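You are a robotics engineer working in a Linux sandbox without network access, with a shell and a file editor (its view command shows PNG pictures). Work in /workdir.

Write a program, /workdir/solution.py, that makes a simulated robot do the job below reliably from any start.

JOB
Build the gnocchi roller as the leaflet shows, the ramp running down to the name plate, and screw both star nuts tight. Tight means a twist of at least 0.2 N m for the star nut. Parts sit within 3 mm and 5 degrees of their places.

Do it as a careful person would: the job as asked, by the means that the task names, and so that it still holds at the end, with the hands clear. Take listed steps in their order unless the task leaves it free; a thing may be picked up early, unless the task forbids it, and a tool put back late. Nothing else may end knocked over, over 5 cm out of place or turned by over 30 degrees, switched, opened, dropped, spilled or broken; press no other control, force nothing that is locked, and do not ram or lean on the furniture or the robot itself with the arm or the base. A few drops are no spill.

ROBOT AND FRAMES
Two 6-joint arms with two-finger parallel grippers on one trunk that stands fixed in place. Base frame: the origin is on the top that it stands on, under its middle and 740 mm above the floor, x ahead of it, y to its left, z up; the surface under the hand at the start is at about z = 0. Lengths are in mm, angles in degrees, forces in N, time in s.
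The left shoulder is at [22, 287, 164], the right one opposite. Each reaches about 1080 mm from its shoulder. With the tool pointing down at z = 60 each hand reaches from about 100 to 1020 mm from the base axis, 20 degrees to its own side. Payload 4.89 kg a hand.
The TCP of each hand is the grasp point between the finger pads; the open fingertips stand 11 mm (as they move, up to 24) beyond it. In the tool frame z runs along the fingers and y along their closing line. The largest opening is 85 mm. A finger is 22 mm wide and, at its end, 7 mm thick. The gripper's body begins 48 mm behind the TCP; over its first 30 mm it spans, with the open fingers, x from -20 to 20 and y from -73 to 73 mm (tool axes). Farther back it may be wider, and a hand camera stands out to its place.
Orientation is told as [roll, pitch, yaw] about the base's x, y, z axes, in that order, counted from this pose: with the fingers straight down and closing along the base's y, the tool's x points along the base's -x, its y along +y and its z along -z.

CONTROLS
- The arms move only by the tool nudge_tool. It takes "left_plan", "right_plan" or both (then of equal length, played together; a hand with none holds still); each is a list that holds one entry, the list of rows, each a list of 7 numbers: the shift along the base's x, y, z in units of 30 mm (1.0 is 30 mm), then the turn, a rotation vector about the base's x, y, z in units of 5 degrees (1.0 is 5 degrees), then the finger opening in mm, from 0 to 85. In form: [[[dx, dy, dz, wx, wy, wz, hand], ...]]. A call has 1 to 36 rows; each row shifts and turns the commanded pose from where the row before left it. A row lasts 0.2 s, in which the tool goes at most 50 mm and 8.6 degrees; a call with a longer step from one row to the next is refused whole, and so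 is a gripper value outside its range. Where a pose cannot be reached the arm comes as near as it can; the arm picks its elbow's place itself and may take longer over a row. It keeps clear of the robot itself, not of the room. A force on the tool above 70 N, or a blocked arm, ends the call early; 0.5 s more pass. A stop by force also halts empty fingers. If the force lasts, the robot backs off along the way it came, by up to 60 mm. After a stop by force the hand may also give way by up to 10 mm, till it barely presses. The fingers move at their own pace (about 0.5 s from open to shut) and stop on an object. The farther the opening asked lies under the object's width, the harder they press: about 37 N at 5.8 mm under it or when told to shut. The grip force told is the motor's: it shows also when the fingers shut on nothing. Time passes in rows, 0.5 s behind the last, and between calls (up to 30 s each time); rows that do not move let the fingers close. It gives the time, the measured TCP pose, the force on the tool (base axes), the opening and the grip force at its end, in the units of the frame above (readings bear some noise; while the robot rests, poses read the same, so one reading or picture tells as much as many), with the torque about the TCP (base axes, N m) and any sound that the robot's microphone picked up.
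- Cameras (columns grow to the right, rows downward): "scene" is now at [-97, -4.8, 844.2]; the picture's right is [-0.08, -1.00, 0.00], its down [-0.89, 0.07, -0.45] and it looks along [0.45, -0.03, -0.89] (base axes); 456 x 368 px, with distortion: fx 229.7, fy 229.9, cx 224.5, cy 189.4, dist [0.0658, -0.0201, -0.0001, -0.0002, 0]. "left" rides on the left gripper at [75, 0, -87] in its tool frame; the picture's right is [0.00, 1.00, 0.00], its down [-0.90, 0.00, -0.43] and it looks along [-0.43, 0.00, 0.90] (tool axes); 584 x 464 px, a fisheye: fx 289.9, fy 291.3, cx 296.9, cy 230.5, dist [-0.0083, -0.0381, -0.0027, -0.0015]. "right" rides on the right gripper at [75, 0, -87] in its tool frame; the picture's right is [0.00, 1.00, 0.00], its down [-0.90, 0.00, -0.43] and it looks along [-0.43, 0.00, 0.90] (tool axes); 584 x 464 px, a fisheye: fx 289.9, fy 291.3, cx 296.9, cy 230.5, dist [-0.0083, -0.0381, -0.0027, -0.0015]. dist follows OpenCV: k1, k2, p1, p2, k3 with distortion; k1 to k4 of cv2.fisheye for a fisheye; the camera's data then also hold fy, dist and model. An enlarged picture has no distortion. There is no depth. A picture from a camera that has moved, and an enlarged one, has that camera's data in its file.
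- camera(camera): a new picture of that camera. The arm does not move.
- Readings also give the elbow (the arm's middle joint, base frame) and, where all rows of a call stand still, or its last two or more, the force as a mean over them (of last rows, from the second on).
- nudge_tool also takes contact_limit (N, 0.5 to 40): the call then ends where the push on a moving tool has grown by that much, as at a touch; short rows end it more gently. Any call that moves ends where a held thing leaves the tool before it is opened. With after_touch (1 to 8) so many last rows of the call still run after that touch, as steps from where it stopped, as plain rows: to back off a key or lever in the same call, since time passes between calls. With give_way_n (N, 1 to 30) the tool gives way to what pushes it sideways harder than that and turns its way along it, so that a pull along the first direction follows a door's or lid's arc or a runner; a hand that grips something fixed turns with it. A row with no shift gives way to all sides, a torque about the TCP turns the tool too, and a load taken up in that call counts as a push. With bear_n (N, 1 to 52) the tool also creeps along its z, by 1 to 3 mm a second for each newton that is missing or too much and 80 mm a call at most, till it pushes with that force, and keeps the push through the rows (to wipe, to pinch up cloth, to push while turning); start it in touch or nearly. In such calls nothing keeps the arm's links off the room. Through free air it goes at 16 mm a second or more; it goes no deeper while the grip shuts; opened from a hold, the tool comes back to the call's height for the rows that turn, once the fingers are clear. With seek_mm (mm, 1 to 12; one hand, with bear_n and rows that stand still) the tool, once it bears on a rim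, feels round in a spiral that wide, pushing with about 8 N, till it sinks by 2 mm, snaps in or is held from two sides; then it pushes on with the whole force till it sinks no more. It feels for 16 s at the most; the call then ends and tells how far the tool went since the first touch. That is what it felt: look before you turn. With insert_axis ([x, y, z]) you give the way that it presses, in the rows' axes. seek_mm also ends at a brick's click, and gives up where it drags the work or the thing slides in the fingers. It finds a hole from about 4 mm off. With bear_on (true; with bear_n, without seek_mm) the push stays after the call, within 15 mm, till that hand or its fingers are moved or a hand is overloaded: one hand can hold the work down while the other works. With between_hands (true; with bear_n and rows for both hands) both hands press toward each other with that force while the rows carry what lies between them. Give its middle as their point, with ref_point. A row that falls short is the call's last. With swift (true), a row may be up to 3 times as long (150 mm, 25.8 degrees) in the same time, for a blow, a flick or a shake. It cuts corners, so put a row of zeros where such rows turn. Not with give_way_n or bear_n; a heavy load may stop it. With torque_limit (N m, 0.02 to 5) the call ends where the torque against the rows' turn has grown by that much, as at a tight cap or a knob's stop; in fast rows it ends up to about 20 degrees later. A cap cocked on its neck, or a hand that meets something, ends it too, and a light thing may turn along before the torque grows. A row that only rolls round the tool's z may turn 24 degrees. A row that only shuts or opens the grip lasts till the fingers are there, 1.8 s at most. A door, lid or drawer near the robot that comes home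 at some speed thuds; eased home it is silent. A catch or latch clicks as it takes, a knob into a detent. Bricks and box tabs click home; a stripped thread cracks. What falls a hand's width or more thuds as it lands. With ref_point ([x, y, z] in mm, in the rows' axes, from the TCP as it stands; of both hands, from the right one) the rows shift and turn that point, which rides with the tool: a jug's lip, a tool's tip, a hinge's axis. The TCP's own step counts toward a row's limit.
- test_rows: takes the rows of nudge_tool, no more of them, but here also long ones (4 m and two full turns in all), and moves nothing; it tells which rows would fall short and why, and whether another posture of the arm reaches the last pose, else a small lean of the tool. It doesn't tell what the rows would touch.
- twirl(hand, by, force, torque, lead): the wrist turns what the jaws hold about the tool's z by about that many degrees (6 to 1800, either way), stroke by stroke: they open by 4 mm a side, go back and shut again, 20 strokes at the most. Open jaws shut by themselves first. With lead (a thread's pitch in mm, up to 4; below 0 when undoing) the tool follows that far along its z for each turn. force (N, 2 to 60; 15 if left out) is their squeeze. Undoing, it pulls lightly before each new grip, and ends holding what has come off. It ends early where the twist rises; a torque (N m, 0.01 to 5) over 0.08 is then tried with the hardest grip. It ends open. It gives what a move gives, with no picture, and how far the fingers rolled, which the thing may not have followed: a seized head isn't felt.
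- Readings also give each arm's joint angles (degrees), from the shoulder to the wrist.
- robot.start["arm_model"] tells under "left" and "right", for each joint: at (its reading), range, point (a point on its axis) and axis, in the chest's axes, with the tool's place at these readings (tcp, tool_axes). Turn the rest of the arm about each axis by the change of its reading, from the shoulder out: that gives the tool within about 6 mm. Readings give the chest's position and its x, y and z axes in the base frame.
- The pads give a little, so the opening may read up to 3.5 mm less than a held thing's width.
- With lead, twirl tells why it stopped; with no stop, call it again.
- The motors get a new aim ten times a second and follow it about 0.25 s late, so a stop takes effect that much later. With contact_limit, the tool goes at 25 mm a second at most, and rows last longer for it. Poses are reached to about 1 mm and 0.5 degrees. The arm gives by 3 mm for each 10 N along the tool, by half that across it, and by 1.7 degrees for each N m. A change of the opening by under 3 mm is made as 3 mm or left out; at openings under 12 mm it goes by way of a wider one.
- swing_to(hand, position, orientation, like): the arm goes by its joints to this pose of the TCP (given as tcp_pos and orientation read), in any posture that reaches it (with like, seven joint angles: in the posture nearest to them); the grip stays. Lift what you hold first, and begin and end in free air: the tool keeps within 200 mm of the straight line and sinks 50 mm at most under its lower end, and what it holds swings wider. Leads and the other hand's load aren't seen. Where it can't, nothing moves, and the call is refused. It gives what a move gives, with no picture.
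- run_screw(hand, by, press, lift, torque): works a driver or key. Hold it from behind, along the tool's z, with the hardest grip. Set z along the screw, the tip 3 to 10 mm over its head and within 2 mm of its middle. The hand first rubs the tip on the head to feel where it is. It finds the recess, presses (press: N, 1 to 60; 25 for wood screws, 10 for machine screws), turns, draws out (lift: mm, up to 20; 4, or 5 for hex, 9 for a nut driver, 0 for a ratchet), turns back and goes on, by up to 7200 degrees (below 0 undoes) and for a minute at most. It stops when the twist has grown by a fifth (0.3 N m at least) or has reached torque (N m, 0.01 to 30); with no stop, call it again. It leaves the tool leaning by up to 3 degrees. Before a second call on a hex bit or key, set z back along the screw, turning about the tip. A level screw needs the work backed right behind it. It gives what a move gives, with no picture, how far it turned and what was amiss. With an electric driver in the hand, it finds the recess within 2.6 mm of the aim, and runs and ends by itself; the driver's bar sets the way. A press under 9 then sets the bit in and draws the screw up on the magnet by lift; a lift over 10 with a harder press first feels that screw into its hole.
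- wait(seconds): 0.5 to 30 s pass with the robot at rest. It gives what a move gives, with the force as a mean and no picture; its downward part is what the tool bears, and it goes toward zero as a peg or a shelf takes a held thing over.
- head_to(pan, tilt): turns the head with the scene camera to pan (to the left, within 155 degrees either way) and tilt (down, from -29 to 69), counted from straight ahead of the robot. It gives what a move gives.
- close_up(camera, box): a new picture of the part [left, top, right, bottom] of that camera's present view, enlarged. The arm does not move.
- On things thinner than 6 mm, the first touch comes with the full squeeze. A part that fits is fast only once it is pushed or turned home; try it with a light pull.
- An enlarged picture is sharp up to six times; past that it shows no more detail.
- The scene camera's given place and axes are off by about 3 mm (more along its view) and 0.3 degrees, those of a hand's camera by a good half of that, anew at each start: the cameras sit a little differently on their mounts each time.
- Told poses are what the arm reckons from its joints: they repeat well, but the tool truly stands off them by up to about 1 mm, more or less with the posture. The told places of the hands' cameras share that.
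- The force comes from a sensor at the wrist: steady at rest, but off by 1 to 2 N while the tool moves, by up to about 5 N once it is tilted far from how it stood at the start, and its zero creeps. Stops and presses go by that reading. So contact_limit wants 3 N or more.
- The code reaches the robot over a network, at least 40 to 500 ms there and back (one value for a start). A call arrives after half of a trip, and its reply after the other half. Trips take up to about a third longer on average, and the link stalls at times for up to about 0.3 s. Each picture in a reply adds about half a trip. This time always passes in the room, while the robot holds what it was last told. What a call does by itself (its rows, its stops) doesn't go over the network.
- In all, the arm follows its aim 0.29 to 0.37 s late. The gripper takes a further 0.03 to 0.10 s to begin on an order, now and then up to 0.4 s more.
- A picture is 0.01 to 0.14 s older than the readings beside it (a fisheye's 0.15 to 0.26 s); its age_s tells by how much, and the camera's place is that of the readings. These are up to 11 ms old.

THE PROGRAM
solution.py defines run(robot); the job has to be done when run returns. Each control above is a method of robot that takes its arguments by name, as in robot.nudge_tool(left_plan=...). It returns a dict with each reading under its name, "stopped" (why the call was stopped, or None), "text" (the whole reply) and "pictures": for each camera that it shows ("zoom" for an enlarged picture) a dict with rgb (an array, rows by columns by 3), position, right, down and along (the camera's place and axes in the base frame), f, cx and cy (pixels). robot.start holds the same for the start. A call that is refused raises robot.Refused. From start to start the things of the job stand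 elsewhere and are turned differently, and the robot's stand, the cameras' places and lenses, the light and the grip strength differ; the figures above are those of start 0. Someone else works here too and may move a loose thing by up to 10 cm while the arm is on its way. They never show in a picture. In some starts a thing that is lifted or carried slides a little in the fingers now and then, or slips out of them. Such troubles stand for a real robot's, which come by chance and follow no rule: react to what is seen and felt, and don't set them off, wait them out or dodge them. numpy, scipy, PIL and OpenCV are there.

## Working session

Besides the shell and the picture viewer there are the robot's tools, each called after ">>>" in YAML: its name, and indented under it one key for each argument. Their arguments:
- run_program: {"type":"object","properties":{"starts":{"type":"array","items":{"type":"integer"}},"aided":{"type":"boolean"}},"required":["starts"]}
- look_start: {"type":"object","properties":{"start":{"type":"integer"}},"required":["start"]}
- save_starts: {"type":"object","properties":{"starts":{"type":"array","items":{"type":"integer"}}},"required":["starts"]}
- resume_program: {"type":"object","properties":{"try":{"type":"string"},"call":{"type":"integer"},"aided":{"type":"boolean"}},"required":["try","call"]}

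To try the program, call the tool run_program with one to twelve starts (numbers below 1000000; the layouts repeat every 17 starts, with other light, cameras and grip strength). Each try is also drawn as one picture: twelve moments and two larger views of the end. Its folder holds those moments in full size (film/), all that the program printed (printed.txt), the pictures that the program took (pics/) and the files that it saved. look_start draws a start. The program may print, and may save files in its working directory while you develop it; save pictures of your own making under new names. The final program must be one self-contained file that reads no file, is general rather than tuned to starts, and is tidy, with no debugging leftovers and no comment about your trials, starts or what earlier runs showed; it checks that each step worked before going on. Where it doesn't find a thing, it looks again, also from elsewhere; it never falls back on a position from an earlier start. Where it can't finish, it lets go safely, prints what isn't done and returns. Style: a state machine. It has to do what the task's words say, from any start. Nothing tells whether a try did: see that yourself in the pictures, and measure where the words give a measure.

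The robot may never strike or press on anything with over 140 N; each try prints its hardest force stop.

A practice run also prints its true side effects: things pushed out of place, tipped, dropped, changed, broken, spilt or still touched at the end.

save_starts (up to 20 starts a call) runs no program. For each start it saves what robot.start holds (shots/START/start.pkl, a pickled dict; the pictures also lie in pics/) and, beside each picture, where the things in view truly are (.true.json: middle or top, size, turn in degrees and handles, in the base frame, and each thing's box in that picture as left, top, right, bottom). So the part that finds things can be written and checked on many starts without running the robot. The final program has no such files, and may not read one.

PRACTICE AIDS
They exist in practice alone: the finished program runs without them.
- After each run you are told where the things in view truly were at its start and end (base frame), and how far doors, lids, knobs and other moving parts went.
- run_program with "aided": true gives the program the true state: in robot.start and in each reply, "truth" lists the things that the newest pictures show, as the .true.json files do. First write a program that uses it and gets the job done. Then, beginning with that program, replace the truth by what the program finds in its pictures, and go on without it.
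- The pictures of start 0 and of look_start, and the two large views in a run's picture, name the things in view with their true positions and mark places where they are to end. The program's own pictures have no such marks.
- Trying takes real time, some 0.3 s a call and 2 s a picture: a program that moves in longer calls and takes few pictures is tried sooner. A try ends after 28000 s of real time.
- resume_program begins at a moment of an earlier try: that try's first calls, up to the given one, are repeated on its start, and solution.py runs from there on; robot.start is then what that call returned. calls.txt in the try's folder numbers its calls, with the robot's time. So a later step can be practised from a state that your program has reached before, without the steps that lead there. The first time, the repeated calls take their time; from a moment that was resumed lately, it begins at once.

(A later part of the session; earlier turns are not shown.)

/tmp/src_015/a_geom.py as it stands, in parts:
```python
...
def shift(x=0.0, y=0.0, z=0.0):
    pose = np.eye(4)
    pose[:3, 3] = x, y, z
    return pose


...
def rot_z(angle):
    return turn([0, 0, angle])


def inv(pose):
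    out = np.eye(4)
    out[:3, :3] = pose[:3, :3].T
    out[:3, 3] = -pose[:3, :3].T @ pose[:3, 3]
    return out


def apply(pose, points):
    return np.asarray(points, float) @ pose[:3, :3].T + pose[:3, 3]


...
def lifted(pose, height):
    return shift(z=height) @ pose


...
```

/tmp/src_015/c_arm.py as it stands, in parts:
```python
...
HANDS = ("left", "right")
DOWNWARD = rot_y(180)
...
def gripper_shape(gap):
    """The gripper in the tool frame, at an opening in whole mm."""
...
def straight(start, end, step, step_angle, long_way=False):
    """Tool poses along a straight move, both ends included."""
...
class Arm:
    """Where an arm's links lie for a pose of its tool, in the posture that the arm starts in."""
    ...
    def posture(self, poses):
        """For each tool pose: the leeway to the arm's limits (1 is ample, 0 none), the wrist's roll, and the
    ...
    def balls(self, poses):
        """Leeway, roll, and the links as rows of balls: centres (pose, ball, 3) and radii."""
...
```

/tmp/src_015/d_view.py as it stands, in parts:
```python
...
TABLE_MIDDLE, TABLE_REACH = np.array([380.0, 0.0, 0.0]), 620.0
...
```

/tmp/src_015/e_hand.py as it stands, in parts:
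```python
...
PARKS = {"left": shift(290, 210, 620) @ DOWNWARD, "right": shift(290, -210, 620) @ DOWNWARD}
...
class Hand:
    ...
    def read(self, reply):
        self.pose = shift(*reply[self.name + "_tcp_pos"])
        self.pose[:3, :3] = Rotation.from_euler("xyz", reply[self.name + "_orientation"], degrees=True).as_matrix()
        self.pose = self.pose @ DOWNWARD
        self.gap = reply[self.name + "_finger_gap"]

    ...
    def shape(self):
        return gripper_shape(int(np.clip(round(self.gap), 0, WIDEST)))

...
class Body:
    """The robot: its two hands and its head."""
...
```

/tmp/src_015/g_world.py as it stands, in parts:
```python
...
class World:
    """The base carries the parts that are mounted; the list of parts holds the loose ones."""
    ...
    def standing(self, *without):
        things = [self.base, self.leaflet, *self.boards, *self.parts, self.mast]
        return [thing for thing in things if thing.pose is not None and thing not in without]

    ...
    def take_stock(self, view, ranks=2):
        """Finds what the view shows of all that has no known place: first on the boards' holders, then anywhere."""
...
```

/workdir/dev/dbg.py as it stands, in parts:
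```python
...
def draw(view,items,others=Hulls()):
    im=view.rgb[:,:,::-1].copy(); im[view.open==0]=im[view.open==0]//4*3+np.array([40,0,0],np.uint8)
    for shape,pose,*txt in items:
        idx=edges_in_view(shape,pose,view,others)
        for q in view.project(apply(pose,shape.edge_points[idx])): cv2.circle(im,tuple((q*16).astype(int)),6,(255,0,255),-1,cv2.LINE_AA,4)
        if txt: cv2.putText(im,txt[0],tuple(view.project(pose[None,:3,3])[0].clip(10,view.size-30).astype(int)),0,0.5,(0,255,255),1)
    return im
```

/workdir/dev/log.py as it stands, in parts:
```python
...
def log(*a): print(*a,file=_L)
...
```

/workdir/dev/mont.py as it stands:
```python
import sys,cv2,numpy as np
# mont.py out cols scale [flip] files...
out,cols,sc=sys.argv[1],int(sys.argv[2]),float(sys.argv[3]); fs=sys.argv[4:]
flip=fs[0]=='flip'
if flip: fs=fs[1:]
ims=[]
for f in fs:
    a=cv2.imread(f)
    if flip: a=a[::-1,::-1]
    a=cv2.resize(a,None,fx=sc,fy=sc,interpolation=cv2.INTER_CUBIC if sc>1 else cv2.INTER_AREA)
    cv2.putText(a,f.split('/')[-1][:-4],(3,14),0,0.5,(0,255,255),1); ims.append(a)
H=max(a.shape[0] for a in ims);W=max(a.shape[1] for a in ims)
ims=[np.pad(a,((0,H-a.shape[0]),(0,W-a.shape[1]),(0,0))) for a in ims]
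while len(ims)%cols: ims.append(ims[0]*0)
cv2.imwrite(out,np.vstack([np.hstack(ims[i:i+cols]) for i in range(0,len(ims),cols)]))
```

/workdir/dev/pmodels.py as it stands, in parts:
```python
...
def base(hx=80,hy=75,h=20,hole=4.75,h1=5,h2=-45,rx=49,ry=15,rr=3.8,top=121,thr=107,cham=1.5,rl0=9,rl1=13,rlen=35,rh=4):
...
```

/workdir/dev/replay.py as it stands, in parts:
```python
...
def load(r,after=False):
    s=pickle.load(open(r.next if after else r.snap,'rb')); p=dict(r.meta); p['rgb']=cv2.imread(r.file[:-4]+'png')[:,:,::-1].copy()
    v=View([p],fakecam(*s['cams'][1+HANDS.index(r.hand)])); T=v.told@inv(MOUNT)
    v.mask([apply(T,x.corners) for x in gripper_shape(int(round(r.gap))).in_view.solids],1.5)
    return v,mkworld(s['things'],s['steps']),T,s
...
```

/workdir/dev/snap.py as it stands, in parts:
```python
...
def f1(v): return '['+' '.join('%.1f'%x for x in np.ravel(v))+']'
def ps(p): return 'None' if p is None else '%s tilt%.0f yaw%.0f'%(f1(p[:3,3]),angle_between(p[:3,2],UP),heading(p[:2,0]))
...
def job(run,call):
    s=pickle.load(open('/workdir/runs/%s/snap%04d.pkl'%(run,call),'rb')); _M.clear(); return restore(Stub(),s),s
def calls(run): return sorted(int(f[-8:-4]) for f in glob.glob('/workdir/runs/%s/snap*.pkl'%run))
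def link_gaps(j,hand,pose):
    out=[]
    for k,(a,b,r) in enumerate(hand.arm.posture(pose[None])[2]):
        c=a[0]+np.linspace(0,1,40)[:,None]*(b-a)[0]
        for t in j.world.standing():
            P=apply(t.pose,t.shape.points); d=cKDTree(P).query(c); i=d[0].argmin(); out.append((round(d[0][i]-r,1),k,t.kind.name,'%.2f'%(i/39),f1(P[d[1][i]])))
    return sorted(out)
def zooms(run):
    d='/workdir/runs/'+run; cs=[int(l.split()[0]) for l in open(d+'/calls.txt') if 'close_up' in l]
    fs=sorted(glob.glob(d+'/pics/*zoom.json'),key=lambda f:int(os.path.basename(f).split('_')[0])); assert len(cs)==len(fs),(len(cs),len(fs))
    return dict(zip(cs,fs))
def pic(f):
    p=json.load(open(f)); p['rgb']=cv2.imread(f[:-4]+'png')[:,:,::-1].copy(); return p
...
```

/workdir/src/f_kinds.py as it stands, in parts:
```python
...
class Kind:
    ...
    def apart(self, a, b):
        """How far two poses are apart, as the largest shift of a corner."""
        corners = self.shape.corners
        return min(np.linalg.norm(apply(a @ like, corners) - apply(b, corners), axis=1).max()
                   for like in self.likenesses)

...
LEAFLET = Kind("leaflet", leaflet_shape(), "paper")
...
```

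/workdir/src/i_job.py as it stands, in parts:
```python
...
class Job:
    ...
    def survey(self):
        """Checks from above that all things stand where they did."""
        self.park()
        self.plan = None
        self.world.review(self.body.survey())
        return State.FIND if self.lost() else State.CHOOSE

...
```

```bash
cd /workdir && cat > /tmp/s50.py <<'E'
exec(open('/workdir/dev/snap.py').read())
for run in ('019_start50','014_start35','015_start48','013_start28'):
    C=calls(run); s0=pickle.load(open('/workdir/runs/%s/snap0000.pkl'%run,'rb'))
    try: j,s=job(run,C[4])
    except Exception as e: print(run,e); continue
    print(run,'leaflet',ps(j.world.leaflet.pose))
    h=j.body.hands[0]; h.read(s0['start']); p0=h.pose
    for z in (p0[2,3],400,450,500,520):
        p=lifted(p0,z-p0[2,3]); lee,roll,links=h.arm.posture(p[None])
        print(round(z),lee,'elbow',f1(links[1][1]),link_gaps(j,h,p)[:2])
E
python3 /tmp/s50.py; head -5 runs/014_start35/log.txt | cut -c1-200; rm -f view/a.png; ls runs/019_start50/film; python3 dev/mont.py view/a.png 2 1.6 runs/019_start50/film/00*.png runs/019_start50/film/01*.png runs/014_start35/film/00*.png runs/014_start35/film/01*.png
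```

```text
019_start50 leaflet [183.1 25.2 0.4] tilt0 yaw91
266 [4.65] elbow [174.6 261.5 566.0] [(np.float64(16.6), 1, 'leaflet', '0.31', '[125.4 234.3 264.6]'), (np.float64(69.6), 0, 'leaflet', '1.00', '[142.9 234.5 229.0]')]
400 [4.62] elbow [177.8 260.9 564.9] [(np.float64(15.7), 1, 'leaflet', '0.31', '[125.4 234.3 264.6]'), (np.float64(69.6), 0, 'leaflet', '1.00', '[142.9 234.5 229.0]')]
450 [3.87] elbow [193.2 258.4 559.0] [(np.float64(11.4), 1, 'leaflet', '0.31', '[125.4 234.3 264.6]'), (np.float64(69.6), 0, 'leaflet', '1.00', '[142.9 234.5 229.0]')]
500 [2.67] elbow [222.0 253.7 546.1] [(np.float64(3.6), 1, 'leaflet', '0.31', '[125.4 234.3 264.6]'), (np.float64(69.6), 0, 'leaflet', '1.00', '[142.9 234.5 229.0]')]
520 [1.99] elbow [240.8 250.6 536.2] [(np.float64(-1.2), 1, 'leaflet', '0.31', '[125.4 234.3 264.6]'), (np.float64(69.6), 0, 'leaflet', '1.00', '[142.9 234.5 229.0]')]
014_start35 leaflet [163.0 47.3 0.7] tilt0 yaw89
280 [4.89] elbow [129.9 261.6 576.1] [(np.float64(8.2), 1, 'leaflet', '0.28', '[106.7 254.2 263.3]'), (np.float64(61.1), 0, 'leaflet', '0.87', '[129.4 257.1 224.1]')]
400 [4.87] elbow [131.8 261.2 575.6] [(np.float64(7.6), 1, 'leaflet', '0.28', '[106.7 254.2 263.3]'), (np.float64(61.1), 0, 'leaflet', '0.87', '[129.4 257.1 224.1]')]
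450 [4.48] elbow [144.6 258.1 572.0] [(np.float64(3.9), 1, 'leaflet', '0.28', '[106.7 254.2 263.3]'), (np.float64(61.1), 0, 'leaflet', '0.87', '[129.4 257.1 224.1]')]
500 [3.44] elbow [167.8 252.6 564.2] [(np.float64(-3.0), 1, 'leaflet', '0.28', '[106.7 254.2 263.3]'), (np.float64(61.1), 0, 'leaflet', '0.87', '[129.4 257.1 224.1]')]
520 [2.92] elbow [181.5 249.4 558.9] [(np.float64(-7.1), 1, 'leaflet', '0.28', '[108.7 257.2 264.8]'), (np.float64(61.1), 0, 'leaflet', '0.87', '[129.4 257.1 224.1]')]
015_start48 leaflet [158.2 13.4 0.1] tilt0 yaw90
267 [4.8] elbow [149.4 262.5 572.6] [(np.float64(16.4), 1, 'leaflet', '0.28', '[100.6 223.3 263.6]'), (np.float64(56.1), 0, 'leaflet', '1.00', '[124.7 223.3 217.8]')]
400 [4.79] elbow [150.5 262.3 572.3] [(np.float64(16.1), 1, 'leaflet', '0.28', '[100.6 223.3 263.6]'), (np.float64(56.1), 0, 'leaflet', '1.00', '[124.7 223.3 217.8]')]
450 [4.29] elbow [164.1 259.7 568.0] [(np.float64(13.4), 1, 'leaflet', '0.28', '[100.6 223.3 263.6]'), (np.float64(56.1), 0, 'leaflet', '1.00', '[124.7 223.3 217.8]')]
500 [3.2] elbow [189.0 255.0 558.8] [(np.float64(8.6), 1, 'leaflet', '0.28', '[100.6 223.3 263.6]'), (np.float64(56.1), 0, 'leaflet', '1.00', '[124.7 223.3 217.8]')]
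520 [2.64] elbow [204.0 252.2 552.4] [(np.float64(6.0), 1, 'leaflet', '0.28', '[100.6 223.3 263.6]'), (np.float64(56.1), 0, 'leaflet', '1.00', '[124.7 223.3 217.8]')]
013_start28 leaflet [174.1 -52.9 1.1] tilt1 yaw94
293 [4.51] elbow [169.5 241.8 558.9] [(np.float64(78.9), 1, 'leaflet', '0.33', '[99.3 151.4 264.7]'), (np.float64(109.1), 0, 'leaflet', '1.00', '[120.4 153.1 224.2]')]
400 [4.35] elbow [178.1 239.1 555.2] [(np.float64(77.1), 1, 'leaflet', '0.33', '[99.3 151.4 264.7]'), (np.float64(109.1), 0, 'leaflet', '1.00', '[120.4 153.1 224.2]')]
450 [3.38] elbow [195.3 233.8 547.0] [(np.float64(73.7), 1, 'leaflet', '0.33', '[99.3 151.4 264.7]'), (np.float64(109.1), 0, 'leaflet', '1.00', '[120.4 153.1 224.2]')]
500 [1.96] elbow [229.8 223.1 527.4] [(np.float64(67.4), 1, 'leaflet', '0.33', '[99.3 151.4 264.7]'), (np.float64(109.1), 0, 'leaflet', '1.00', '[120.4 153.1 224.2]')]
520 [0.95] elbow [258.4 214.3 507.5] [(np.float64(62.6), 1, 'leaflet', '0.36', '[102.8 151.6 263.6]'), (np.float64(109.1), 0, 'leaflet', '1.00', '[120.4 153.1 224.2]')]
START t=0 cpu=1 wall=09:12:26 call~0 ramp
    ! nudge_tool  {'the left upper arm leant on something, up to 5 N': ''}
   note leaflet [165.6 46.0 0.2] tilt0 yaw89 m0.76 
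   note base [433.4 18.0 -1.2] tilt0 yaw90 m0.83 
CALIBRATE t=12 cpu=9 wall=09:13:06 call~15 ramp
00_0s.png
01_24s.png
02_51s.png
03_149s.png
04_190s.png
05_248s.png
06_333s.png
07_426s.png
08_538s.png
09_665s.png
10_967s.png
11_1238s.png
```

View /workdir/view/a.png

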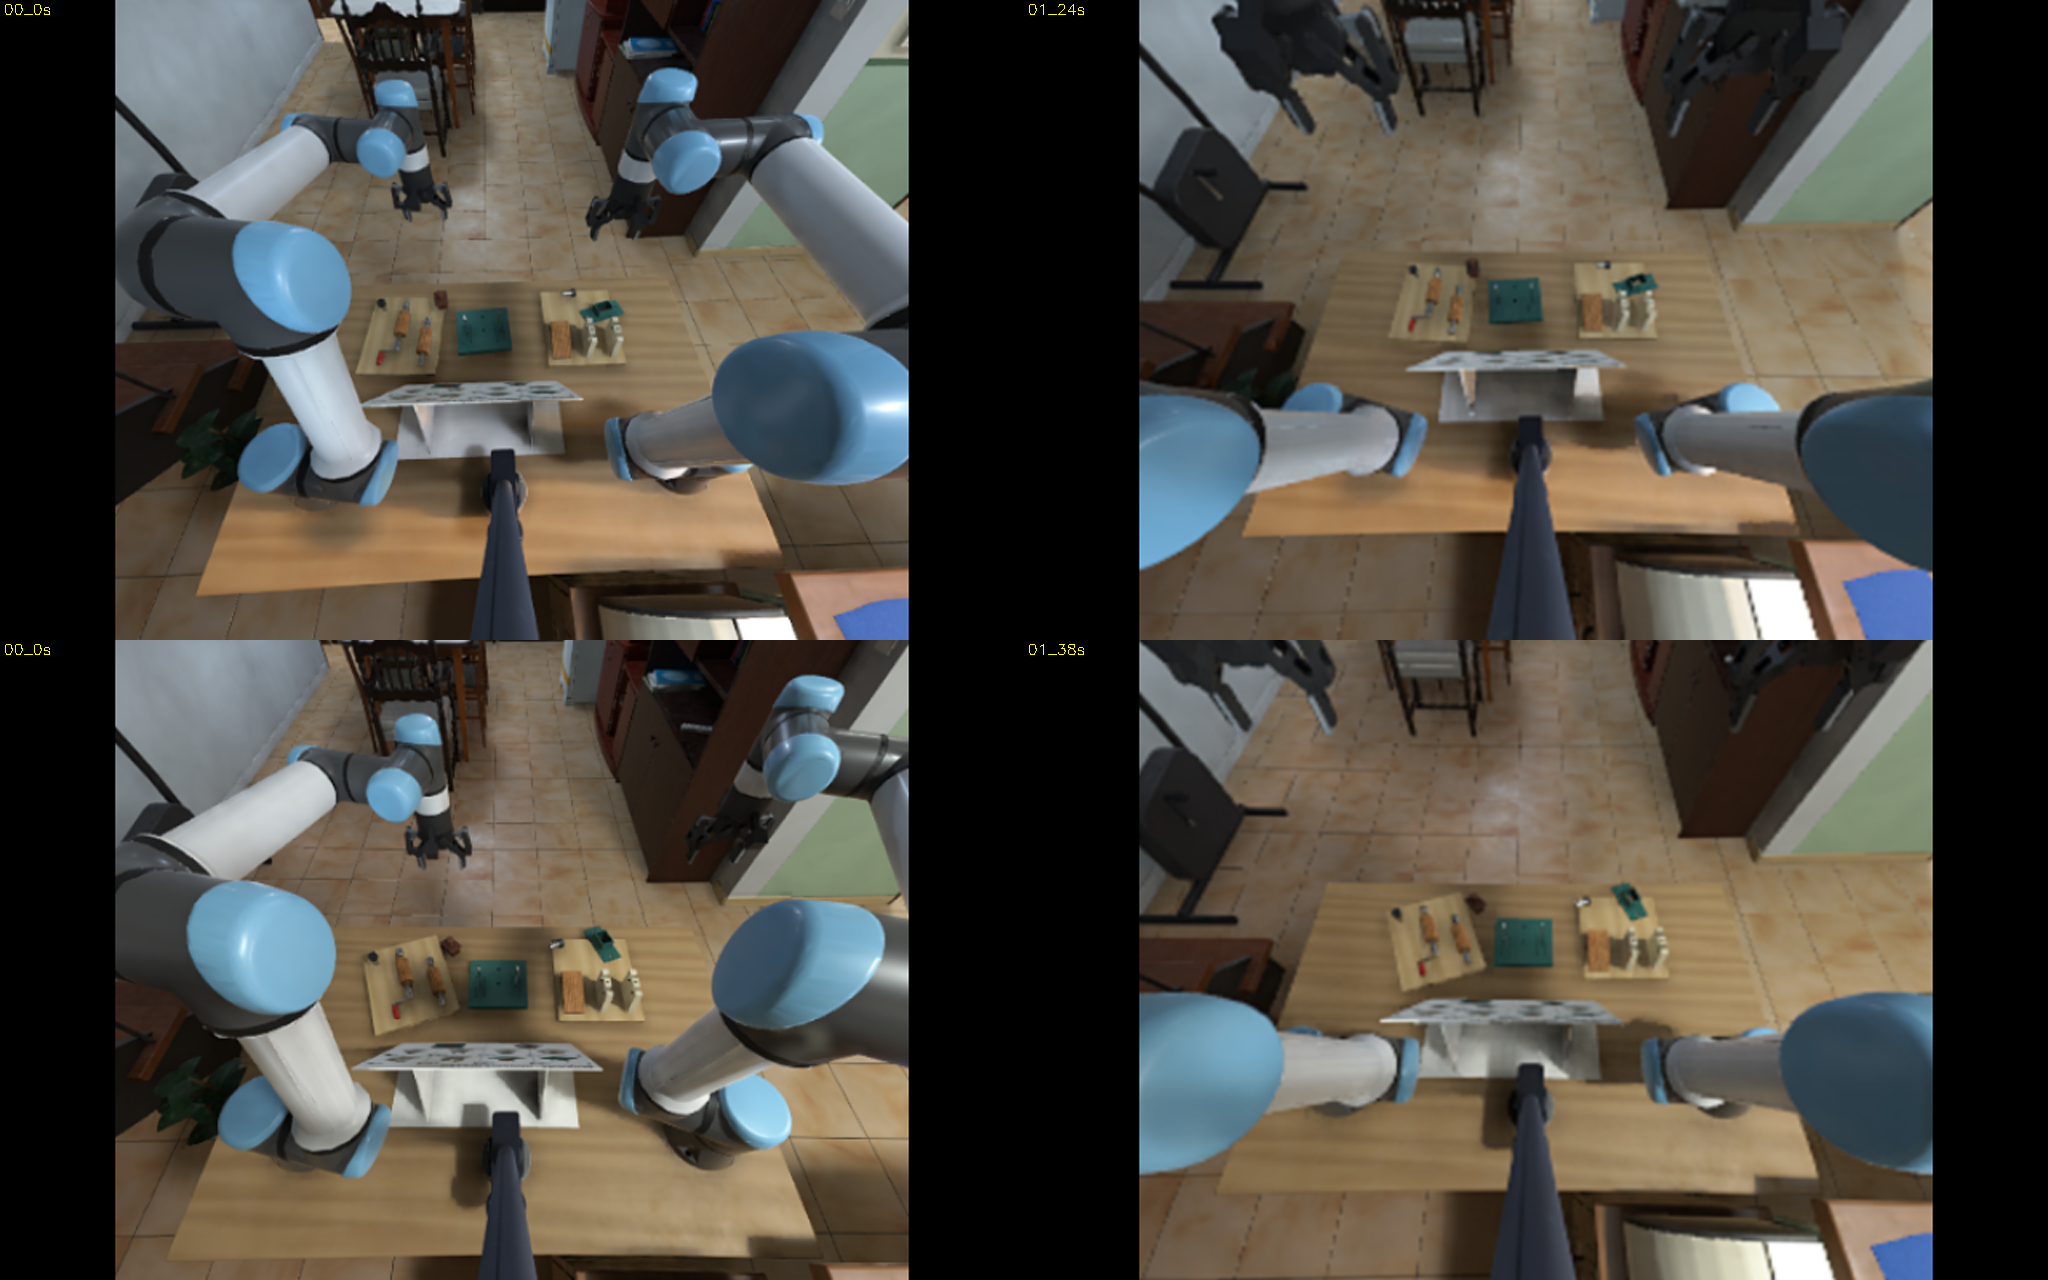

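```bash
cd /workdir && cat > /tmp/s50.py <<'E'
exec(open('/workdir/dev/snap.py').read())
import re
def leaflet(run):
    m=re.findall(r'note leaflet \[(\S+) (\S+) \S+\] tilt\d+ yaw(\S+)',open('/workdir/runs/%s/log.txt'%run).read())[1]
    p=shift(float(m[0]),float(m[1]),0)@rot_z(float(m[2])); return p@rot_z(180*(apply(inv(p),TABLE_MIDDLE)[1]>0))
for d in sorted(glob.glob('/workdir/runs/01[3-9]*/snap0000.pkl')):
    run=d.split('/')[-2]; s0=pickle.load(open(d,'rb'))['start']
    L=leaflet(run); tree=cKDTree(np.r_[apply(L,LEAFLET.shape.points),apply(L,LEAFLET.shape.edge_points)]); out=[]
    for n in HANDS:
        arm=Arm(s0['arm_model'][n],np.array(s0['chest position'])); p0=shift(*s0[n+'_tcp_pos'])@DOWNWARD
        def gaps(stops):
            P=np.concatenate([straight(a,b,10,5) for a,b in zip(stops,stops[1:])]); lee,roll,c,r=arm.balls(P)
            g=(tree.query(c)[0]-r).min(1); gg=min(tree.query(apply(p,gripper_shape(85).points[::5]))[0].min() for p in P); return g[0],g.min(),gg
        a=gaps([p0,lifted(p0,520-p0[2,3]),PARKS[n]]); b=gaps([p0,PARKS[n]])
        out.append('%s start %4.0f old %4.0f direct %4.0f grip %4.0f/%4.0f'%(n,a[0],a[1],b[1],a[2],b[2]))
    print(run,ps(L),*out)
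E
python3 /tmp/s50.py; sed -n '22,75p' runs/019_start50/log.txt | grep -v "stops so far" | cut -c1-200
```

```text
013_start22 [178.8 -4.6 0.0] tilt0 yaw89 left start   97 old   86 direct   97 grip  301/ 301 right start   54 old   47 direct   54 grip  334/ 331
013_start23 [177.5 15.4 0.0] tilt0 yaw91 left start   38 old   29 direct   38 grip  346/ 328 right start   40 old   40 direct   40 grip  368/ 331
013_start27 [198.8 -270.7 0.0] tilt0 yaw130 left start  297 old  297 direct  297 grip  531/ 521 right start   29 old   29 direct   29 grip  125/ 125
013_start28 [174.1 -52.9 0.0] tilt0 yaw94 left start   79 old   62 direct   79 grip  387/ 371 right start   34 old   26 direct   34 grip  295/ 295
   see d004 base d [-2.2 -3.0 0.0 0.0 0.0 0.0] m0.91 e0.88 c0.99 s1.00
   note leaflet [183.1 25.2 0.4] tilt0 yaw91 m0.70 
   note crank roller [-48.2 186.9 34.1] tilt79 yaw73 m0.34 
   note plain roller [-7.7 -118.9 33.8] tilt0 yaw114 m0.40 
   note hopper [495.6 -324.4 14.7] tilt0 yaw108 m0.75 
   note ramp [-0.7 -98.0 28.3] tilt25 yaw175 m0.41 
   note side frame [731.8 48.9 16.0] tilt1 yaw90 m0.58 
   note side frame [633.4 151.7 23.8] tilt90 yaw90 m0.48 
   note dough pusher [546.3 179.8 15.9] tilt0 yaw11 m0.84 
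   note star nut [532.2 358.8 15.9] tilt0 yaw27 m0.78 
   note star nut [197.4 653.5 47.6] tilt124 yaw12 m0.45 
   d005 missing ['side frame board', 'roller board', 'ramp', 'side frame', 'plain roller', 'crank roller', 'star nut']
  corr [-0.1 1.3 -2.2 -1.3 -0.7 -0.2] [-1.6 0.2 -1.7 -0.1 -0.5 -0.1] [-1.7 -0.3 0.5 0.2 -0.7 -0.2] base [445.3 48.0 0.0] tilt0 yaw94
FIND t=57 cpu=53 wall=12:11:15 call~39 ramp
   note crank roller [-71.1 104.8 36.7] tilt78 yaw-42 m0.39 
   note plain roller [-73.1 110.9 33.8] tilt0 yaw172 m0.38 
   note ramp [-65.3 86.5 28.5] tilt27 yaw-2 m0.46 
   note side frame [382.0 -257.1 15.1] tilt0 yaw90 m0.68 
   note star nut [81.5 -369.7 45.8] tilt119 yaw131 m0.58 
   d006 missing ['side frame board', 'roller board', 'ramp', 'plain roller', 'crank roller']
   note ramp [389.5 -180.6 15.9] tilt1 yaw-90 m0.87 
   note crank roller [170.8 -274.8 33.1] tilt78 yaw91 m0.43 
   note plain roller [170.4 -226.4 33.7] tilt0 yaw91 m0.32 
   d007 missing ['roller board', 'plain roller', 'crank roller']
CHOOSE t=132 cpu=98 wall=12:14:04 call~52 ramp
  plan MOUNT right c3.3 w 54 open 62 72 lean 1>0 from [389.5 -180.6 15.9] tilt1 yaw-90 to [465.2 49.5 20.0] tilt0 yaw94
APPROACH t=132 cpu=99 wall=12:14:29 call~54 ramp
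   see d008 ramp d [0.1 0.6 0.2 -0.4 0.4 -0.3] m0.87 e0.83 c0.96 s1.00
   see d009 ramp d [0.6 -0.1 -0.4 0.5 -1.1 0.3] m0.87 e0.83 c0.96 s1.00
GRASP t=158 cpu=103 wall=12:14:51 call~59 ramp
  gap 54.0
CARRY t=167 cpu=103 wall=12:15:06 call~63 ramp
INSERT t=180 cpu=103 wall=12:15:41 call~66 ramp
   hold d010 [0.4 0.3 -0.9 -0.1 -1.2 0.2] m0.80 e0.75 c0.92 s0.52 gap 54.0
   base d011 [0.0 -0.1 -0.2 0.2 -0.0 0.0] m0.87 s0.42 to go [-0.1 0.6 -129.9 0.5 -0.8 0.3]
   hold d012 [-0.2 0.2 0.5 -0.1 2.2 -0.1] m0.81 e0.78 c0.89 s0.51 gap 54.0
   base d013 [-0.1 -0.1 0.3 -0.1 0.0 -0.0] m0.89 s0.39 to go [0.2 -0.2 -20.7 -0.0 2.2 0.2]Traceback (most recent call last):
  File "/tmp/s50.py", line 8, in <module>
    L=leaflet(run); tree=cKDTree(np.r_[apply(L,LEAFLET.shape.points),apply(L,LEAFLET.shape.edge_points)]); out=[]
  File "/tmp/s50.py", line 4, in leaflet
    m=re.findall(r'note leaflet \[(\S+) (\S+) \S+\] tilt\d+ yaw(\S+)',open('/workdir/runs/%s/log.txt'%run).read())[1]
      ~~~~~~~~~~~~~~~~~~~~~~~~~~~~~~~~~~~~~~~~~~~~~~~~~~~~~~~~~~~~~~~~~~~~~~~~~~~~~~~~~~~~~~~~~~~~~~~~~~~~~~~~~~~~^^^
IndexError: list index out of range
```

```bash
cd /workdir && rm -f view/a.png; python3 -c "
import cv2; a=cv2.imread('runs/019_start50/d005_stock.jpg'); print(a.shape); cv2.imwrite('view/a.png',cv2.resize(a,None,fx=0.8,fy=0.8,interpolation=cv2.INTER_AREA))"; cat src/d_view.py
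```

```text
(1098, 1766, 3)


# ---------------------------------------------------------------- pictures

# Mean and spread of each paint's tint (against the table's) and brightness, as View.tint gives them.
PAINTS = {
    "table": ((0.0, 0.0, -0.35), (0.025, 0.04, 0.45)),
    "board": ((-0.045, -0.005, -0.1), (0.025, 0.04, 0.4)),
    "cream": ((-0.11, -0.12, 0.0), (0.04, 0.07, 0.45)),
    "paper": ((-0.19, -0.29, -0.05), (0.035, 0.05, 0.4)),
    "wood": ((0.16, 0.17, -0.5), (0.05, 0.09, 0.5)),
    "brown": ((0.22, -0.01, -1.05), (0.08, 0.11, 0.4)),
    "teal": ((-0.7, -0.26, -0.8), (0.17, 0.07, 0.6)),
    "black": ((-0.17, -0.27, -1.25), (0.07, 0.12, 0.42)),
    "red": ((0.8, -0.12, -0.8), (0.2, 0.1, 0.4)),
}
EDGE_BINS = 8
TABLE_MIDDLE, TABLE_REACH = np.array([380.0, 0.0, 0.0]), 620.0


def camera_pose(picture):
    pose = shift(*picture["position"])
    pose[:3, :3] = Rotation.from_matrix(np.c_[picture["right"], picture["down"], picture["along"]]).as_matrix()
    return pose


class Camera:
    """A camera's lens, how it truly sits against its told place, and the tint that the table has in it."""

    def __init__(self, robot, name):
        self.robot, self.name = robot, name
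        self.lens = robot.start["pictures"][name]
        self.correction = np.eye(4)
        self.table_tint = np.array([0.18, 0.33])

    def pixels(self, pose, points):
        """Where points lie in the plain, distorted picture taken from a pose."""
        local, k = apply(inv(pose), points), self.lens["dist"]
        flat = np.hypot(local[:, 0], local[:, 1]) + 1e-9
        if self.lens["model"] == "fisheye":
            off_axis = np.arctan2(flat, local[:, 2])
        else:
            off_axis = np.minimum(flat / np.maximum(local[:, 2], 1), 1.6)
        radius = off_axis * (1 + k[0] * off_axis ** 2 + k[1] * off_axis ** 4)
        return local[:, :2] * (radius / flat * self.lens["f"])[:, None] + [self.lens["cx"], self.lens["cy"]]

    def zoom(self, boxes):
        limits = np.tile(self.lens["rgb"].shape[1::-1], 2)
        boxes = np.clip(np.round(boxes), 0, limits).astype(int).tolist()
        return View([self.robot.close_up(camera=self.name, box=box)["pictures"]["zoom"] for box in boxes], self)

    def balance(self, view):
        """Takes the commonest tint near the expected one for the table's."""
        points = TABLE_MIDDLE + lattice(200, 350, 8)
        tints = view.pick(view.tint, view.project(points[view.shows(points)]))[:, :2]
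        for width in (3, 2, 1, 1, 1) * (len(tints) > 100):
            weights = np.exp(-np.square((tints - self.table_tint) / [0.04, 0.06] / width).sum(1))
            self.table_tint = np.average(tints, axis=0, weights=weights + 1e-9)


class View:
    """Enlarged pictures from one place of a camera, joined, with the robot's own body masked out."""

    def __init__(self, pictures, camera):
        self.camera, self.told = camera, camera_pose(pictures[0])
        self.correct(camera.correction)
        self.focal = max(picture["f"] for picture in pictures)
        spans = np.array([[(np.array(corner) - [p["cx"], p["cy"]]) / p["f"] * self.focal
                           for corner in ((0, 0), p["rgb"].shape[1::-1])] for p in pictures])
        self.centre = -spans[:, 0].min(0)
        self.size = np.round(spans[:, 1].max(0) + self.centre).astype(int)
        self.rgb = np.zeros((self.size[1], self.size[0], 3), np.uint8)
        self.open = np.zeros(self.rgb.shape[:2], np.uint8)
        for picture, span in zip(pictures, spans):
            scale = self.focal / picture["f"]
            warp = np.c_[scale * np.eye(2), span[0] + self.centre]
            piece = cv2.warpAffine(picture["rgb"], warp, self.size, borderMode=cv2.BORDER_REPLICATE)
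            covered = cv2.warpAffine(np.ones(picture["rgb"].shape[:2], np.uint8), warp, self.size) > 0
            shared = covered & (self.open > 0)
            if shared.sum() > 500:
                piece = cv2.convertScaleAbs(piece, alpha=self.rgb[shared].mean() / piece[shared].mean())
            self.rgb[covered], self.open[covered] = piece[covered], 1
        self.open = cv2.erode(self.open, np.ones((7, 7)), borderValue=0)
        self.tone = cv2.GaussianBlur(np.sqrt(self.rgb.astype(np.float32) + 4), (0, 0), 0.9)
        self.edge_cache = {}

    def correct(self, correction):
        self.pose = self.told @ correction
        self.eye = self.pose[:3, 3]

    def local(self, points):
        return (points - self.eye) @ self.pose[:3, :3]

    def project(self, points):
        local = self.local(points)
        return local[..., :2] / np.maximum(local[..., 2:], 1) * self.focal + self.centre

    def pick(self, image, pixels):
        """The image's values at these pixels, those of its border where they lie outside."""
        column = (pixels[..., 0] + 0.5).astype(np.int32).clip(0, self.size[0] - 1)
        row = (pixels[..., 1] + 0.5).astype(np.int32).clip(0, self.size[1] - 1)
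        return image[row, column]

    def shows(self, points):
        return self.pick(self.open, self.project(points)) > 0

    def mask(self, corner_sets, margin):
        """Masks out convex bodies, each given by its corners."""
        for corners in corner_sets:
            depth = self.local(corners)[:, 2]
            if depth.min() > 5:
                outline = cv2.convexHull(self.project(corners).clip(-2e4, 2e4).astype(np.int32))
                cv2.fillConvexPoly(self.open, outline, 0)
                cv2.polylines(self.open, [outline], True, 0, int(2 * margin * self.focal / depth.mean()) + 3)

    def without(self, corner_sets):
        """This view with more bodies masked out."""
        other = copy.copy(self)
        other.open, other.paints = self.open.copy(), self.paints
        other.mask(corner_sets, 0.5)
        return other

    def tint(self):
        """Red against green and green against blue, as logarithms, and the brightness likewise."""
        light = 2 * np.log(cv2.GaussianBlur(self.tone, (0, 0), 0.8))
        brightness = light.mean(2)
        brightness -= np.percentile(brightness[self.open > 0], 80) if self.open.any() else 0
        return np.dstack([light[..., 0] - light[..., 1], light[..., 1] - light[..., 2], brightness])

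    def paints(self):
        """For each paint, how likely each pixel shows it."""
        tint = self.tint - np.float32([*self.camera.table_tint, 0])
        paints = {}
        for name, (mean, spread) in PAINTS.items():
            misfit = np.square((tint - np.float32(mean)) / np.float32(spread)) @ np.float32([1 / 6] * 3)
            paints[name] = ((1 + misfit) ** -4.5 / np.prod(spread)).astype(np.float16)
        total = sum(paints.values(), np.full(tint.shape[:2], 0.3, np.float32))
        for odds in paints.values():
            odds /= total
        paints["cream"] = paints["cream"] + paints["paper"] * (self.rgb[..., :2].min(2) > 225)
        return paints

    def edge_maps(self, spread):
        """For each direction, how clear an edge lies within so many pixels of each pixel."""
        if not self.edge_cache:
            dx, dy = (cv2.Sobel(self.tone, cv2.CV_32F, *order, scale=1 / 8) for order in ((1, 0), (0, 1)))
            a, b = (dx * dx - dy * dy).sum(2), 2 * (dx * dy).sum(2)
            strength = np.sqrt(np.hypot(a, b))
            clear = np.clip((strength - 0.04 - 2 * np.median(strength)) / 0.25, 0, 1)
            self.edge_cache[0] = np.array([np.uint8(255 * clear * np.clip(
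                (a * np.cos(angle) + b * np.sin(angle)) / (strength ** 2 + 1e-9) * 4 - 2.4, 0, 1))
                for angle in np.float32(np.arange(EDGE_BINS) * 2 * np.pi / EDGE_BINS)])
        if spread not in self.edge_cache:
            for stale in list(self.edge_cache)[1:-1]:
                del self.edge_cache[stale]
            size = (2 * spread + 1,) * 2
            self.edge_cache[spread] = np.array([cv2.blur(cv2.dilate(layer, np.ones(size)), size)
                                                for layer in self.edge_cache[0]])
        return self.edge_cache[spread]


# ---------------------------------------------------------------- fitting a model to a picture

@dataclass
class Sighting:
    """A fitted pose: what share of the model is in view, and what shares of the edges and of the colours
    in view the picture bears out."""
    pose: np.ndarray
    seen: float
    edges: float
    colour: float

    @property
    def match(self):
        return 0.7 * self.edges + 0.3 * self.colour

    @property
    def merit(self):
        return self.match * min(1.0, 0.6 + self.seen)


def unhidden(points, view, others):
    return view.shows(points) & ~others.hides(points + 1.5 * unit(view.eye - points), view.eye, 0.3)


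def edges_in_view(shape, pose, view, others):
    shown = shape.edges_seen(apply(inv(pose), view.eye))
    return shown[unhidden(apply(pose, shape.edge_points[shown]), view, others)]


def match_edges(shape, shown, pose, view, reach):
    """For model edge points: the way across the edge, how far the picture's edge lies that way (within
    reach), how clear it is, the length that each point stands for, and the size of a pixel there."""
    points = apply(pose, shape.edge_points[shown])
    sight = points - view.eye
    across = np.cross(unit(sight), shape.edge_ways[shown] @ pose[:3, :3].T)
    lengths = shape.edge_lengths[shown] * np.linalg.norm(across, axis=1)
    across = unit(across)
    pixels = view.project(points)
    tangents = unit(view.project(points + 0.1 * np.cross(across, unit(sight))) - pixels)
    normals = np.c_[-tangents[:, 1], tangents[:, 0]]
    gain = np.einsum("ij,ij->i", view.project(points + 0.1 * across) - pixels, normals) / 0.1
    normals *= np.sign(gain)[:, None]
    pixel = 1 / np.maximum(np.abs(gain), 1e-3)
    span = max(reach / np.median(pixel), 2.0)
    steps = np.arange(-np.ceil(span) - 1, np.ceil(span) + 1.5)
    grid = (pixels[:, None] + steps[:, None] * normals[:, None]).astype(np.float32)
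    profile = sum(cv2.remap(view.tone, grid + np.float32(k * tangents[:, None]), None, cv2.INTER_LINEAR,
                            borderMode=cv2.BORDER_REPLICATE) for k in (-3, -1.5, 0, 1.5, 3)) / 5
    slope = np.linalg.norm(np.diff(profile, axis=1), axis=2)
    steps = steps[:-1] + 0.5
    peaks = (slope[:, 1:-1] >= slope[:, :-2]) & (slope[:, 1:-1] > slope[:, 2:])
    merit = peaks * np.sqrt(np.clip(slope[:, 1:-1] - 0.06, 0, 0.6)) * np.exp(-(steps[1:-1] / span) ** 2)
    best, rows = merit.argmax(1) + 1, np.arange(len(points))
    before, peak, after = slope[rows, best - 1], slope[rows, best], slope[rows, best + 1]
    offsets = steps[best] + 0.5 * (before - after) / np.minimum(before - 2 * peak + after, -1e-6)
    clear = (merit.max(1) > 0) * np.clip((peak - 0.08) / 0.2, 0, 1)
    return points, across, np.clip(offsets, -span - 1, span + 1) * pixel, clear, lengths, pixel


def edge_equations(shape, shown, pose, view, reach, frame):
    """Normal equations for a small motion of the shape, taken in the given frame."""
    points, across, offsets, clear, lengths, pixel = match_edges(shape, shown, pose, view, reach)
    ways = across @ frame[:3, :3]
    rows = np.c_[ways, np.radians(np.cross(apply(inv(frame), points), ways))]
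    spread = 0.3 * reach + 0.3 * pixel
    weights = clear * lengths / 4 / (spread ** 2 + pixel ** 2 / 4) / (1 + (offsets / spread) ** 2) ** 1.5
    return rows.T @ (rows * weights[:, None]), rows.T @ (weights * offsets)


def fit(shape, pose, view, others, slack, axes=np.eye(4), reaches=(5, 3, 2, 1.2, 0.8, 0.6)):
    """Moves a pose till the shape's edges lie on those in the picture. Slack tells how unsure the pose is,
    as shifts along and turns about the given axes, through the shape's middle."""
    frame = shift(*apply(pose, shape.middle) - axes[:3, 3]) @ axes
    stiffness = 1 / np.square(slack)
    start, moved, shown, shown_at = pose, np.zeros(6), None, None
    for reach in np.repeat(reaches, 2):
        if shown is None or np.abs(moved - shown_at).max() > 2:
            shown, shown_at = edges_in_view(shape, pose, view, others), moved
        if len(shown) < 8:
            break
        matrix, vector = edge_equations(shape, shown, pose, view, reach, frame @ shift(*moved[:3]))
        step = np.linalg.solve(matrix + np.diag(stiffness), vector - stiffness * moved)
        moved = untwist(shift(*moved[:3] + step[:3]) @ turn(step[3:]) @ turn(moved[3:]))
        pose = frame @ twist(moved) @ inv(frame) @ start
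    return judge(shape, pose, view, others)


def calibrate(sightings, shape, pose, others, camera_slack, slack):
    """Finds how a camera truly sits, together with the pose of a thing, from pairs of a view and the
    pose that the thing seems to have in it."""
    stiffness, moved = 20 / np.square(np.r_[camera_slack, slack]), np.zeros(12)
    for _ in range(3):
        matrix, vector = np.diag(stiffness), -stiffness * moved
        for view, seeming in sightings:
            shown = edges_in_view(shape, seeming, view, others)
            weights, pulls = edge_equations(shape, shown, seeming, view, 0.8, view.pose)
            link = inv(view.told @ twist(moved[:6])) @ pose @ twist(moved[6:])
            carried = np.array([untwist(link @ twist(axis / 100) @ inv(link)) * 100 for axis in np.eye(6)])
            chain, error = np.c_[-np.eye(6), carried.T], untwist(inv(view.pose) @ seeming @ inv(link))
            matrix, vector = matrix + chain.T @ weights @ chain, vector + chain.T @ (pulls + weights @ error)
        moved = moved + np.linalg.solve(matrix, vector)
    return twist(moved[:6]), pose @ twist(moved[6:])


def judge(shape, pose, view, others):
    """How well the picture bears out a pose."""
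    eye = apply(inv(pose), view.eye)
    facing = shape.edges_seen(eye)
    shown = facing[unhidden(apply(pose, shape.edge_points[facing]), view, others)]
    if len(shown) < 8:
        return Sighting(pose, 0.0, 0.0, 0.0)
    _, _, offsets, clear, lengths, pixel = match_edges(shape, shown, pose, view, 0.8)
    edges = np.average(clear * np.exp(-(offsets / (0.45 + 0.7 * pixel)) ** 2), weights=lengths + 1e-6)
    skin = shape.skin_seen(eye)
    skin = skin[(shape.skin_colours[skin] != "steel") & unhidden(apply(pose, shape.skin_points[skin]), view, others)]
    colours = paint_at(view, shape.skin_colours[skin], view.project(apply(pose, shape.skin_points[skin])))
    return Sighting(pose, len(shown) / len(facing), edges, colours.mean() if len(skin) else 0.0)


def paint_at(view, colours, pixels):
    """How well these pixels (..., point, 2) show the colours that the points should have."""
    values = np.zeros(pixels.shape[:-1], np.float32)
    for colour in set(colours):
        values[..., colours == colour] = view.pick(view.paints[colour], pixels[..., colours == colour, :])
    return values


def some(indices, count):
    return indices[(np.arange(min(count, len(indices))) * 0.6180339 % 1 * len(indices)).astype(int)]


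def rate_shifts(shape, pose, shifts, view, others, step):
    """A rough merit for each shift of a pose; step is the distance between neighbouring shifts."""
    middle = shift(*np.median(shifts, axis=0)) @ pose
    eye = apply(inv(middle), view.eye)
    edges = some(edges_in_view(shape, middle, view, others), 90)
    skin = shape.skin_seen(eye)
    skin = some(skin[shape.skin_colours[skin] != "steel"], 60)
    skin = skin[unhidden(apply(middle, shape.skin_points[skin]), view, others)]
    if len(edges) < 12 or len(skin) < 6:
        return np.zeros(len(shifts))
    points = apply(middle, shape.edge_points[edges])
    ways = view.project(points + shape.edge_ways[edges] @ pose[:3, :3].T) - view.project(points)
    bins = np.round((np.arctan2(ways[:, 1], ways[:, 0]) / np.pi + 0.5) * EDGE_BINS).astype(int) % EDGE_BINS
    maps = view.edge_maps(int(np.clip(0.5 * step * view.focal / np.linalg.norm(eye - shape.middle), 1, 8)))
    pixels = view.project(apply(pose, shape.edge_points[edges]) + shifts[:, None]).round().astype(np.int32)
    clear = maps[bins, pixels[..., 1].clip(0, view.size[1] - 1), pixels[..., 0].clip(0, view.size[0] - 1)]
    pixels = view.project(apply(pose, shape.skin_points[skin]) + shifts[:, None])
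    colours = paint_at(view, shape.skin_colours[skin], pixels)
    return 0.6 / 255 * np.average(clear, axis=1, weights=np.hypot(*ways.T)) + 0.4 * colours.mean(1)
```

View /workdir/view/a.png

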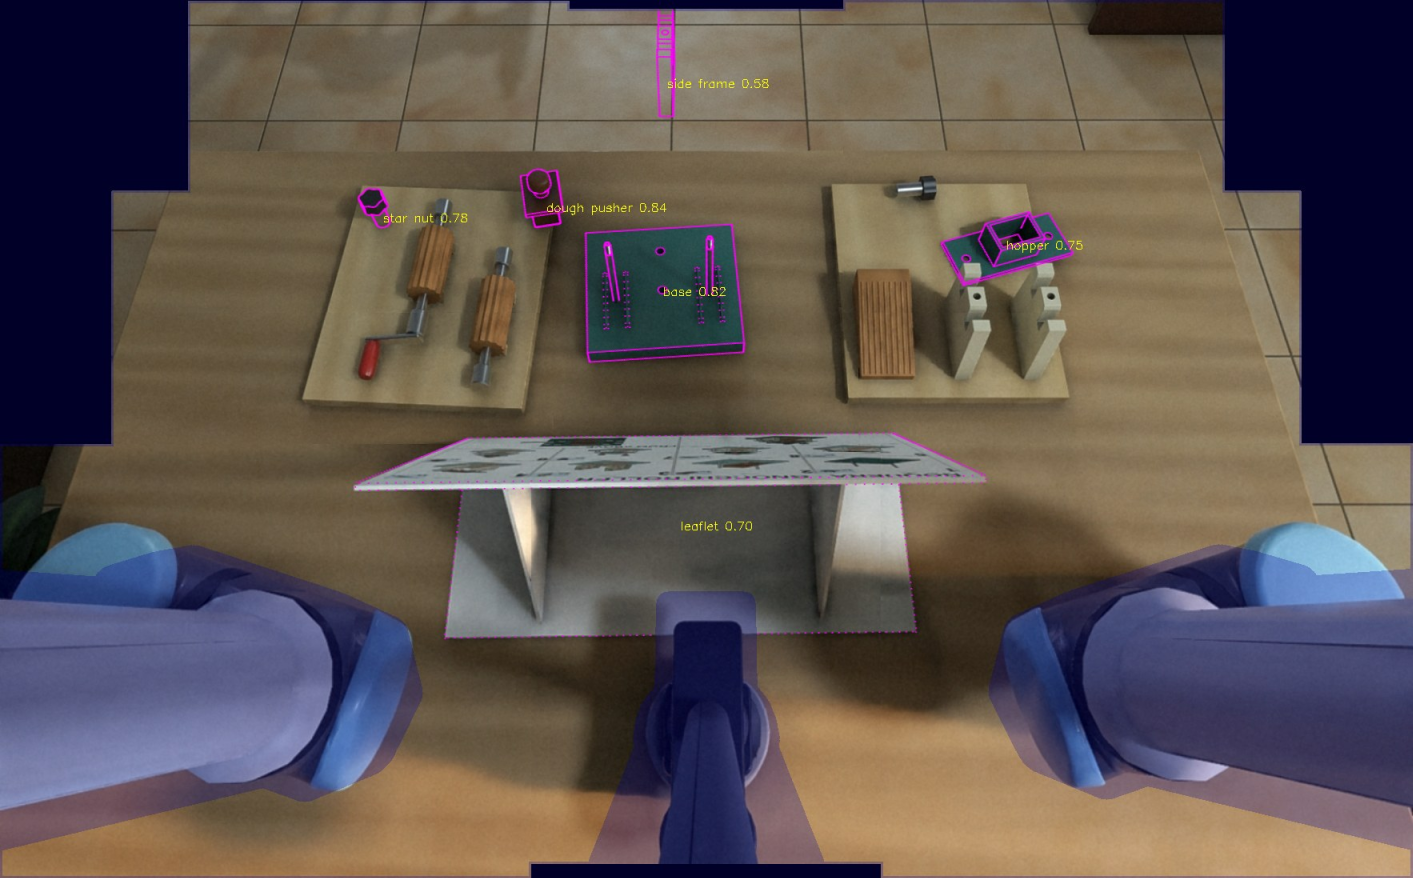

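```bash
cd /workdir && cat > dev/t_stock.py <<'E'
# t_stock.py [patterns]: first stock-taking on the saved head views
exec(open('/workdir/dev/snap.py').read())
from multiprocessing import Pool
def head_view(run,call,s):
    Z=zooms(run); cs=[c for c in sorted(Z) if c<=call][-9:]; files=iter([Z[c] for c in cs])
    st=dict(s['start']); st['pictures']={k:dict(p,rgb=np.zeros(p['rgb'],np.uint8)) for k,p in st['pictures'].items()}
    class R(Stub):
        start=st
        def close_up(s,**k): return {'pictures':{'zoom':pic(next(files))}}
    b=Body(R()); b.eye=s['eye']
    for c,(a,t) in zip((b.camera,*[h.camera for h in b.hands]),s['cams']): c.correction,c.table_tint=a,t
    for h in b.hands: h.pose=PARKS[h.name]
    return b.survey()
def first(run):
    for c in calls(run):
        s=pickle.load(open('/workdir/runs/%s/snap%04d.pkl'%(run,c),'rb'))
        if s['state'] in('CHOOSE','FIND') and s['plain']['calibrated']: return c,s
def one(run):
    c,s=first(run); v=head_view(run,c,s); w=World(); w.base.pose=s['things'][0][1]; t0=time.process_time(); w.take_stock(v)
    old=[(n,p) for n,p,_ in s['things'] if p is not None]
    out=[]
    for t in (w.leaflet,*w.boards,*w.parts):
        if t.pose is None: out.append(' -- '); continue
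        same=any(n==t.kind.name and t.kind.apart(t.pose,p)<12 for n,p in old)
        out.append('%3.0f%s'%(100*t.clarity,' ' if same else '*'))
    cv2.imwrite('/tmp/stock_%s.jpg'%run,draw(v,[(t.shape,t.pose,'%s %.2f'%(t.kind.name,t.clarity)) for t in w.standing(w.mast)]))
    return '%s %s %.0fs'%(run,''.join(out),time.process_time()-t0)
if __name__=='__main__':
    runs=[d.split('/')[-2] for p in (sys.argv[1:] or ['01[3459]*']) for d in sorted(glob.glob('/workdir/runs/%s/snap0000.pkl'%p))]
    print(' '*12+'leaf brd brd ramp fr  fr  pl  cr  hop nut nut push')
    with Pool(2) as P:
        for r in P.imap(one,runs): print(r,flush=True)
E
export OMP_NUM_THREADS=1 OPENBLAS_NUM_THREADS=1; time python3 dev/t_stock.py > /tmp/stock_old.txt 2>&1; cat /tmp/stock_old.txt
```

```text
            leaf brd brd ramp fr  fr  pl  cr  hop nut nut push
013_start22  79   0   0  87  70  76  79  75  86  73  80  78  28s
013_start23  71   0   0  93  72  74  81  68  85  73* 69  81  28s
013_start27  67   0   0  91  68  59  81  77  87  69* 81  76  33s
013_start28  58   0   0  86  71  72  79  75  83  74  80  78  28s
multiprocessing.pool.RemoteTraceback: 
"""
Traceback (most recent call last):
  File "/workdir/dev/t_stock.py", line 19, in one
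    c,s=first(run); v=head_view(run,c,s); w=World(); w.base.pose=s['things'][0][1]; t0=time.process_time(); w.take_stock(v)
    ^^^
TypeError: cannot unpack non-iterable NoneType object
"""

The above exception was the direct cause of the following exception:

Traceback (most recent call last):
  File "/workdir/dev/t_stock.py", line 32, in <module>
    for r in P.imap(one,runs): print(r,flush=True)
             ~~~~~~^^^^^^^^^^
TypeError: cannot unpack non-iterable NoneType object
real	1m3.243s
user	2m3.216s
sys	0m0.693s
```

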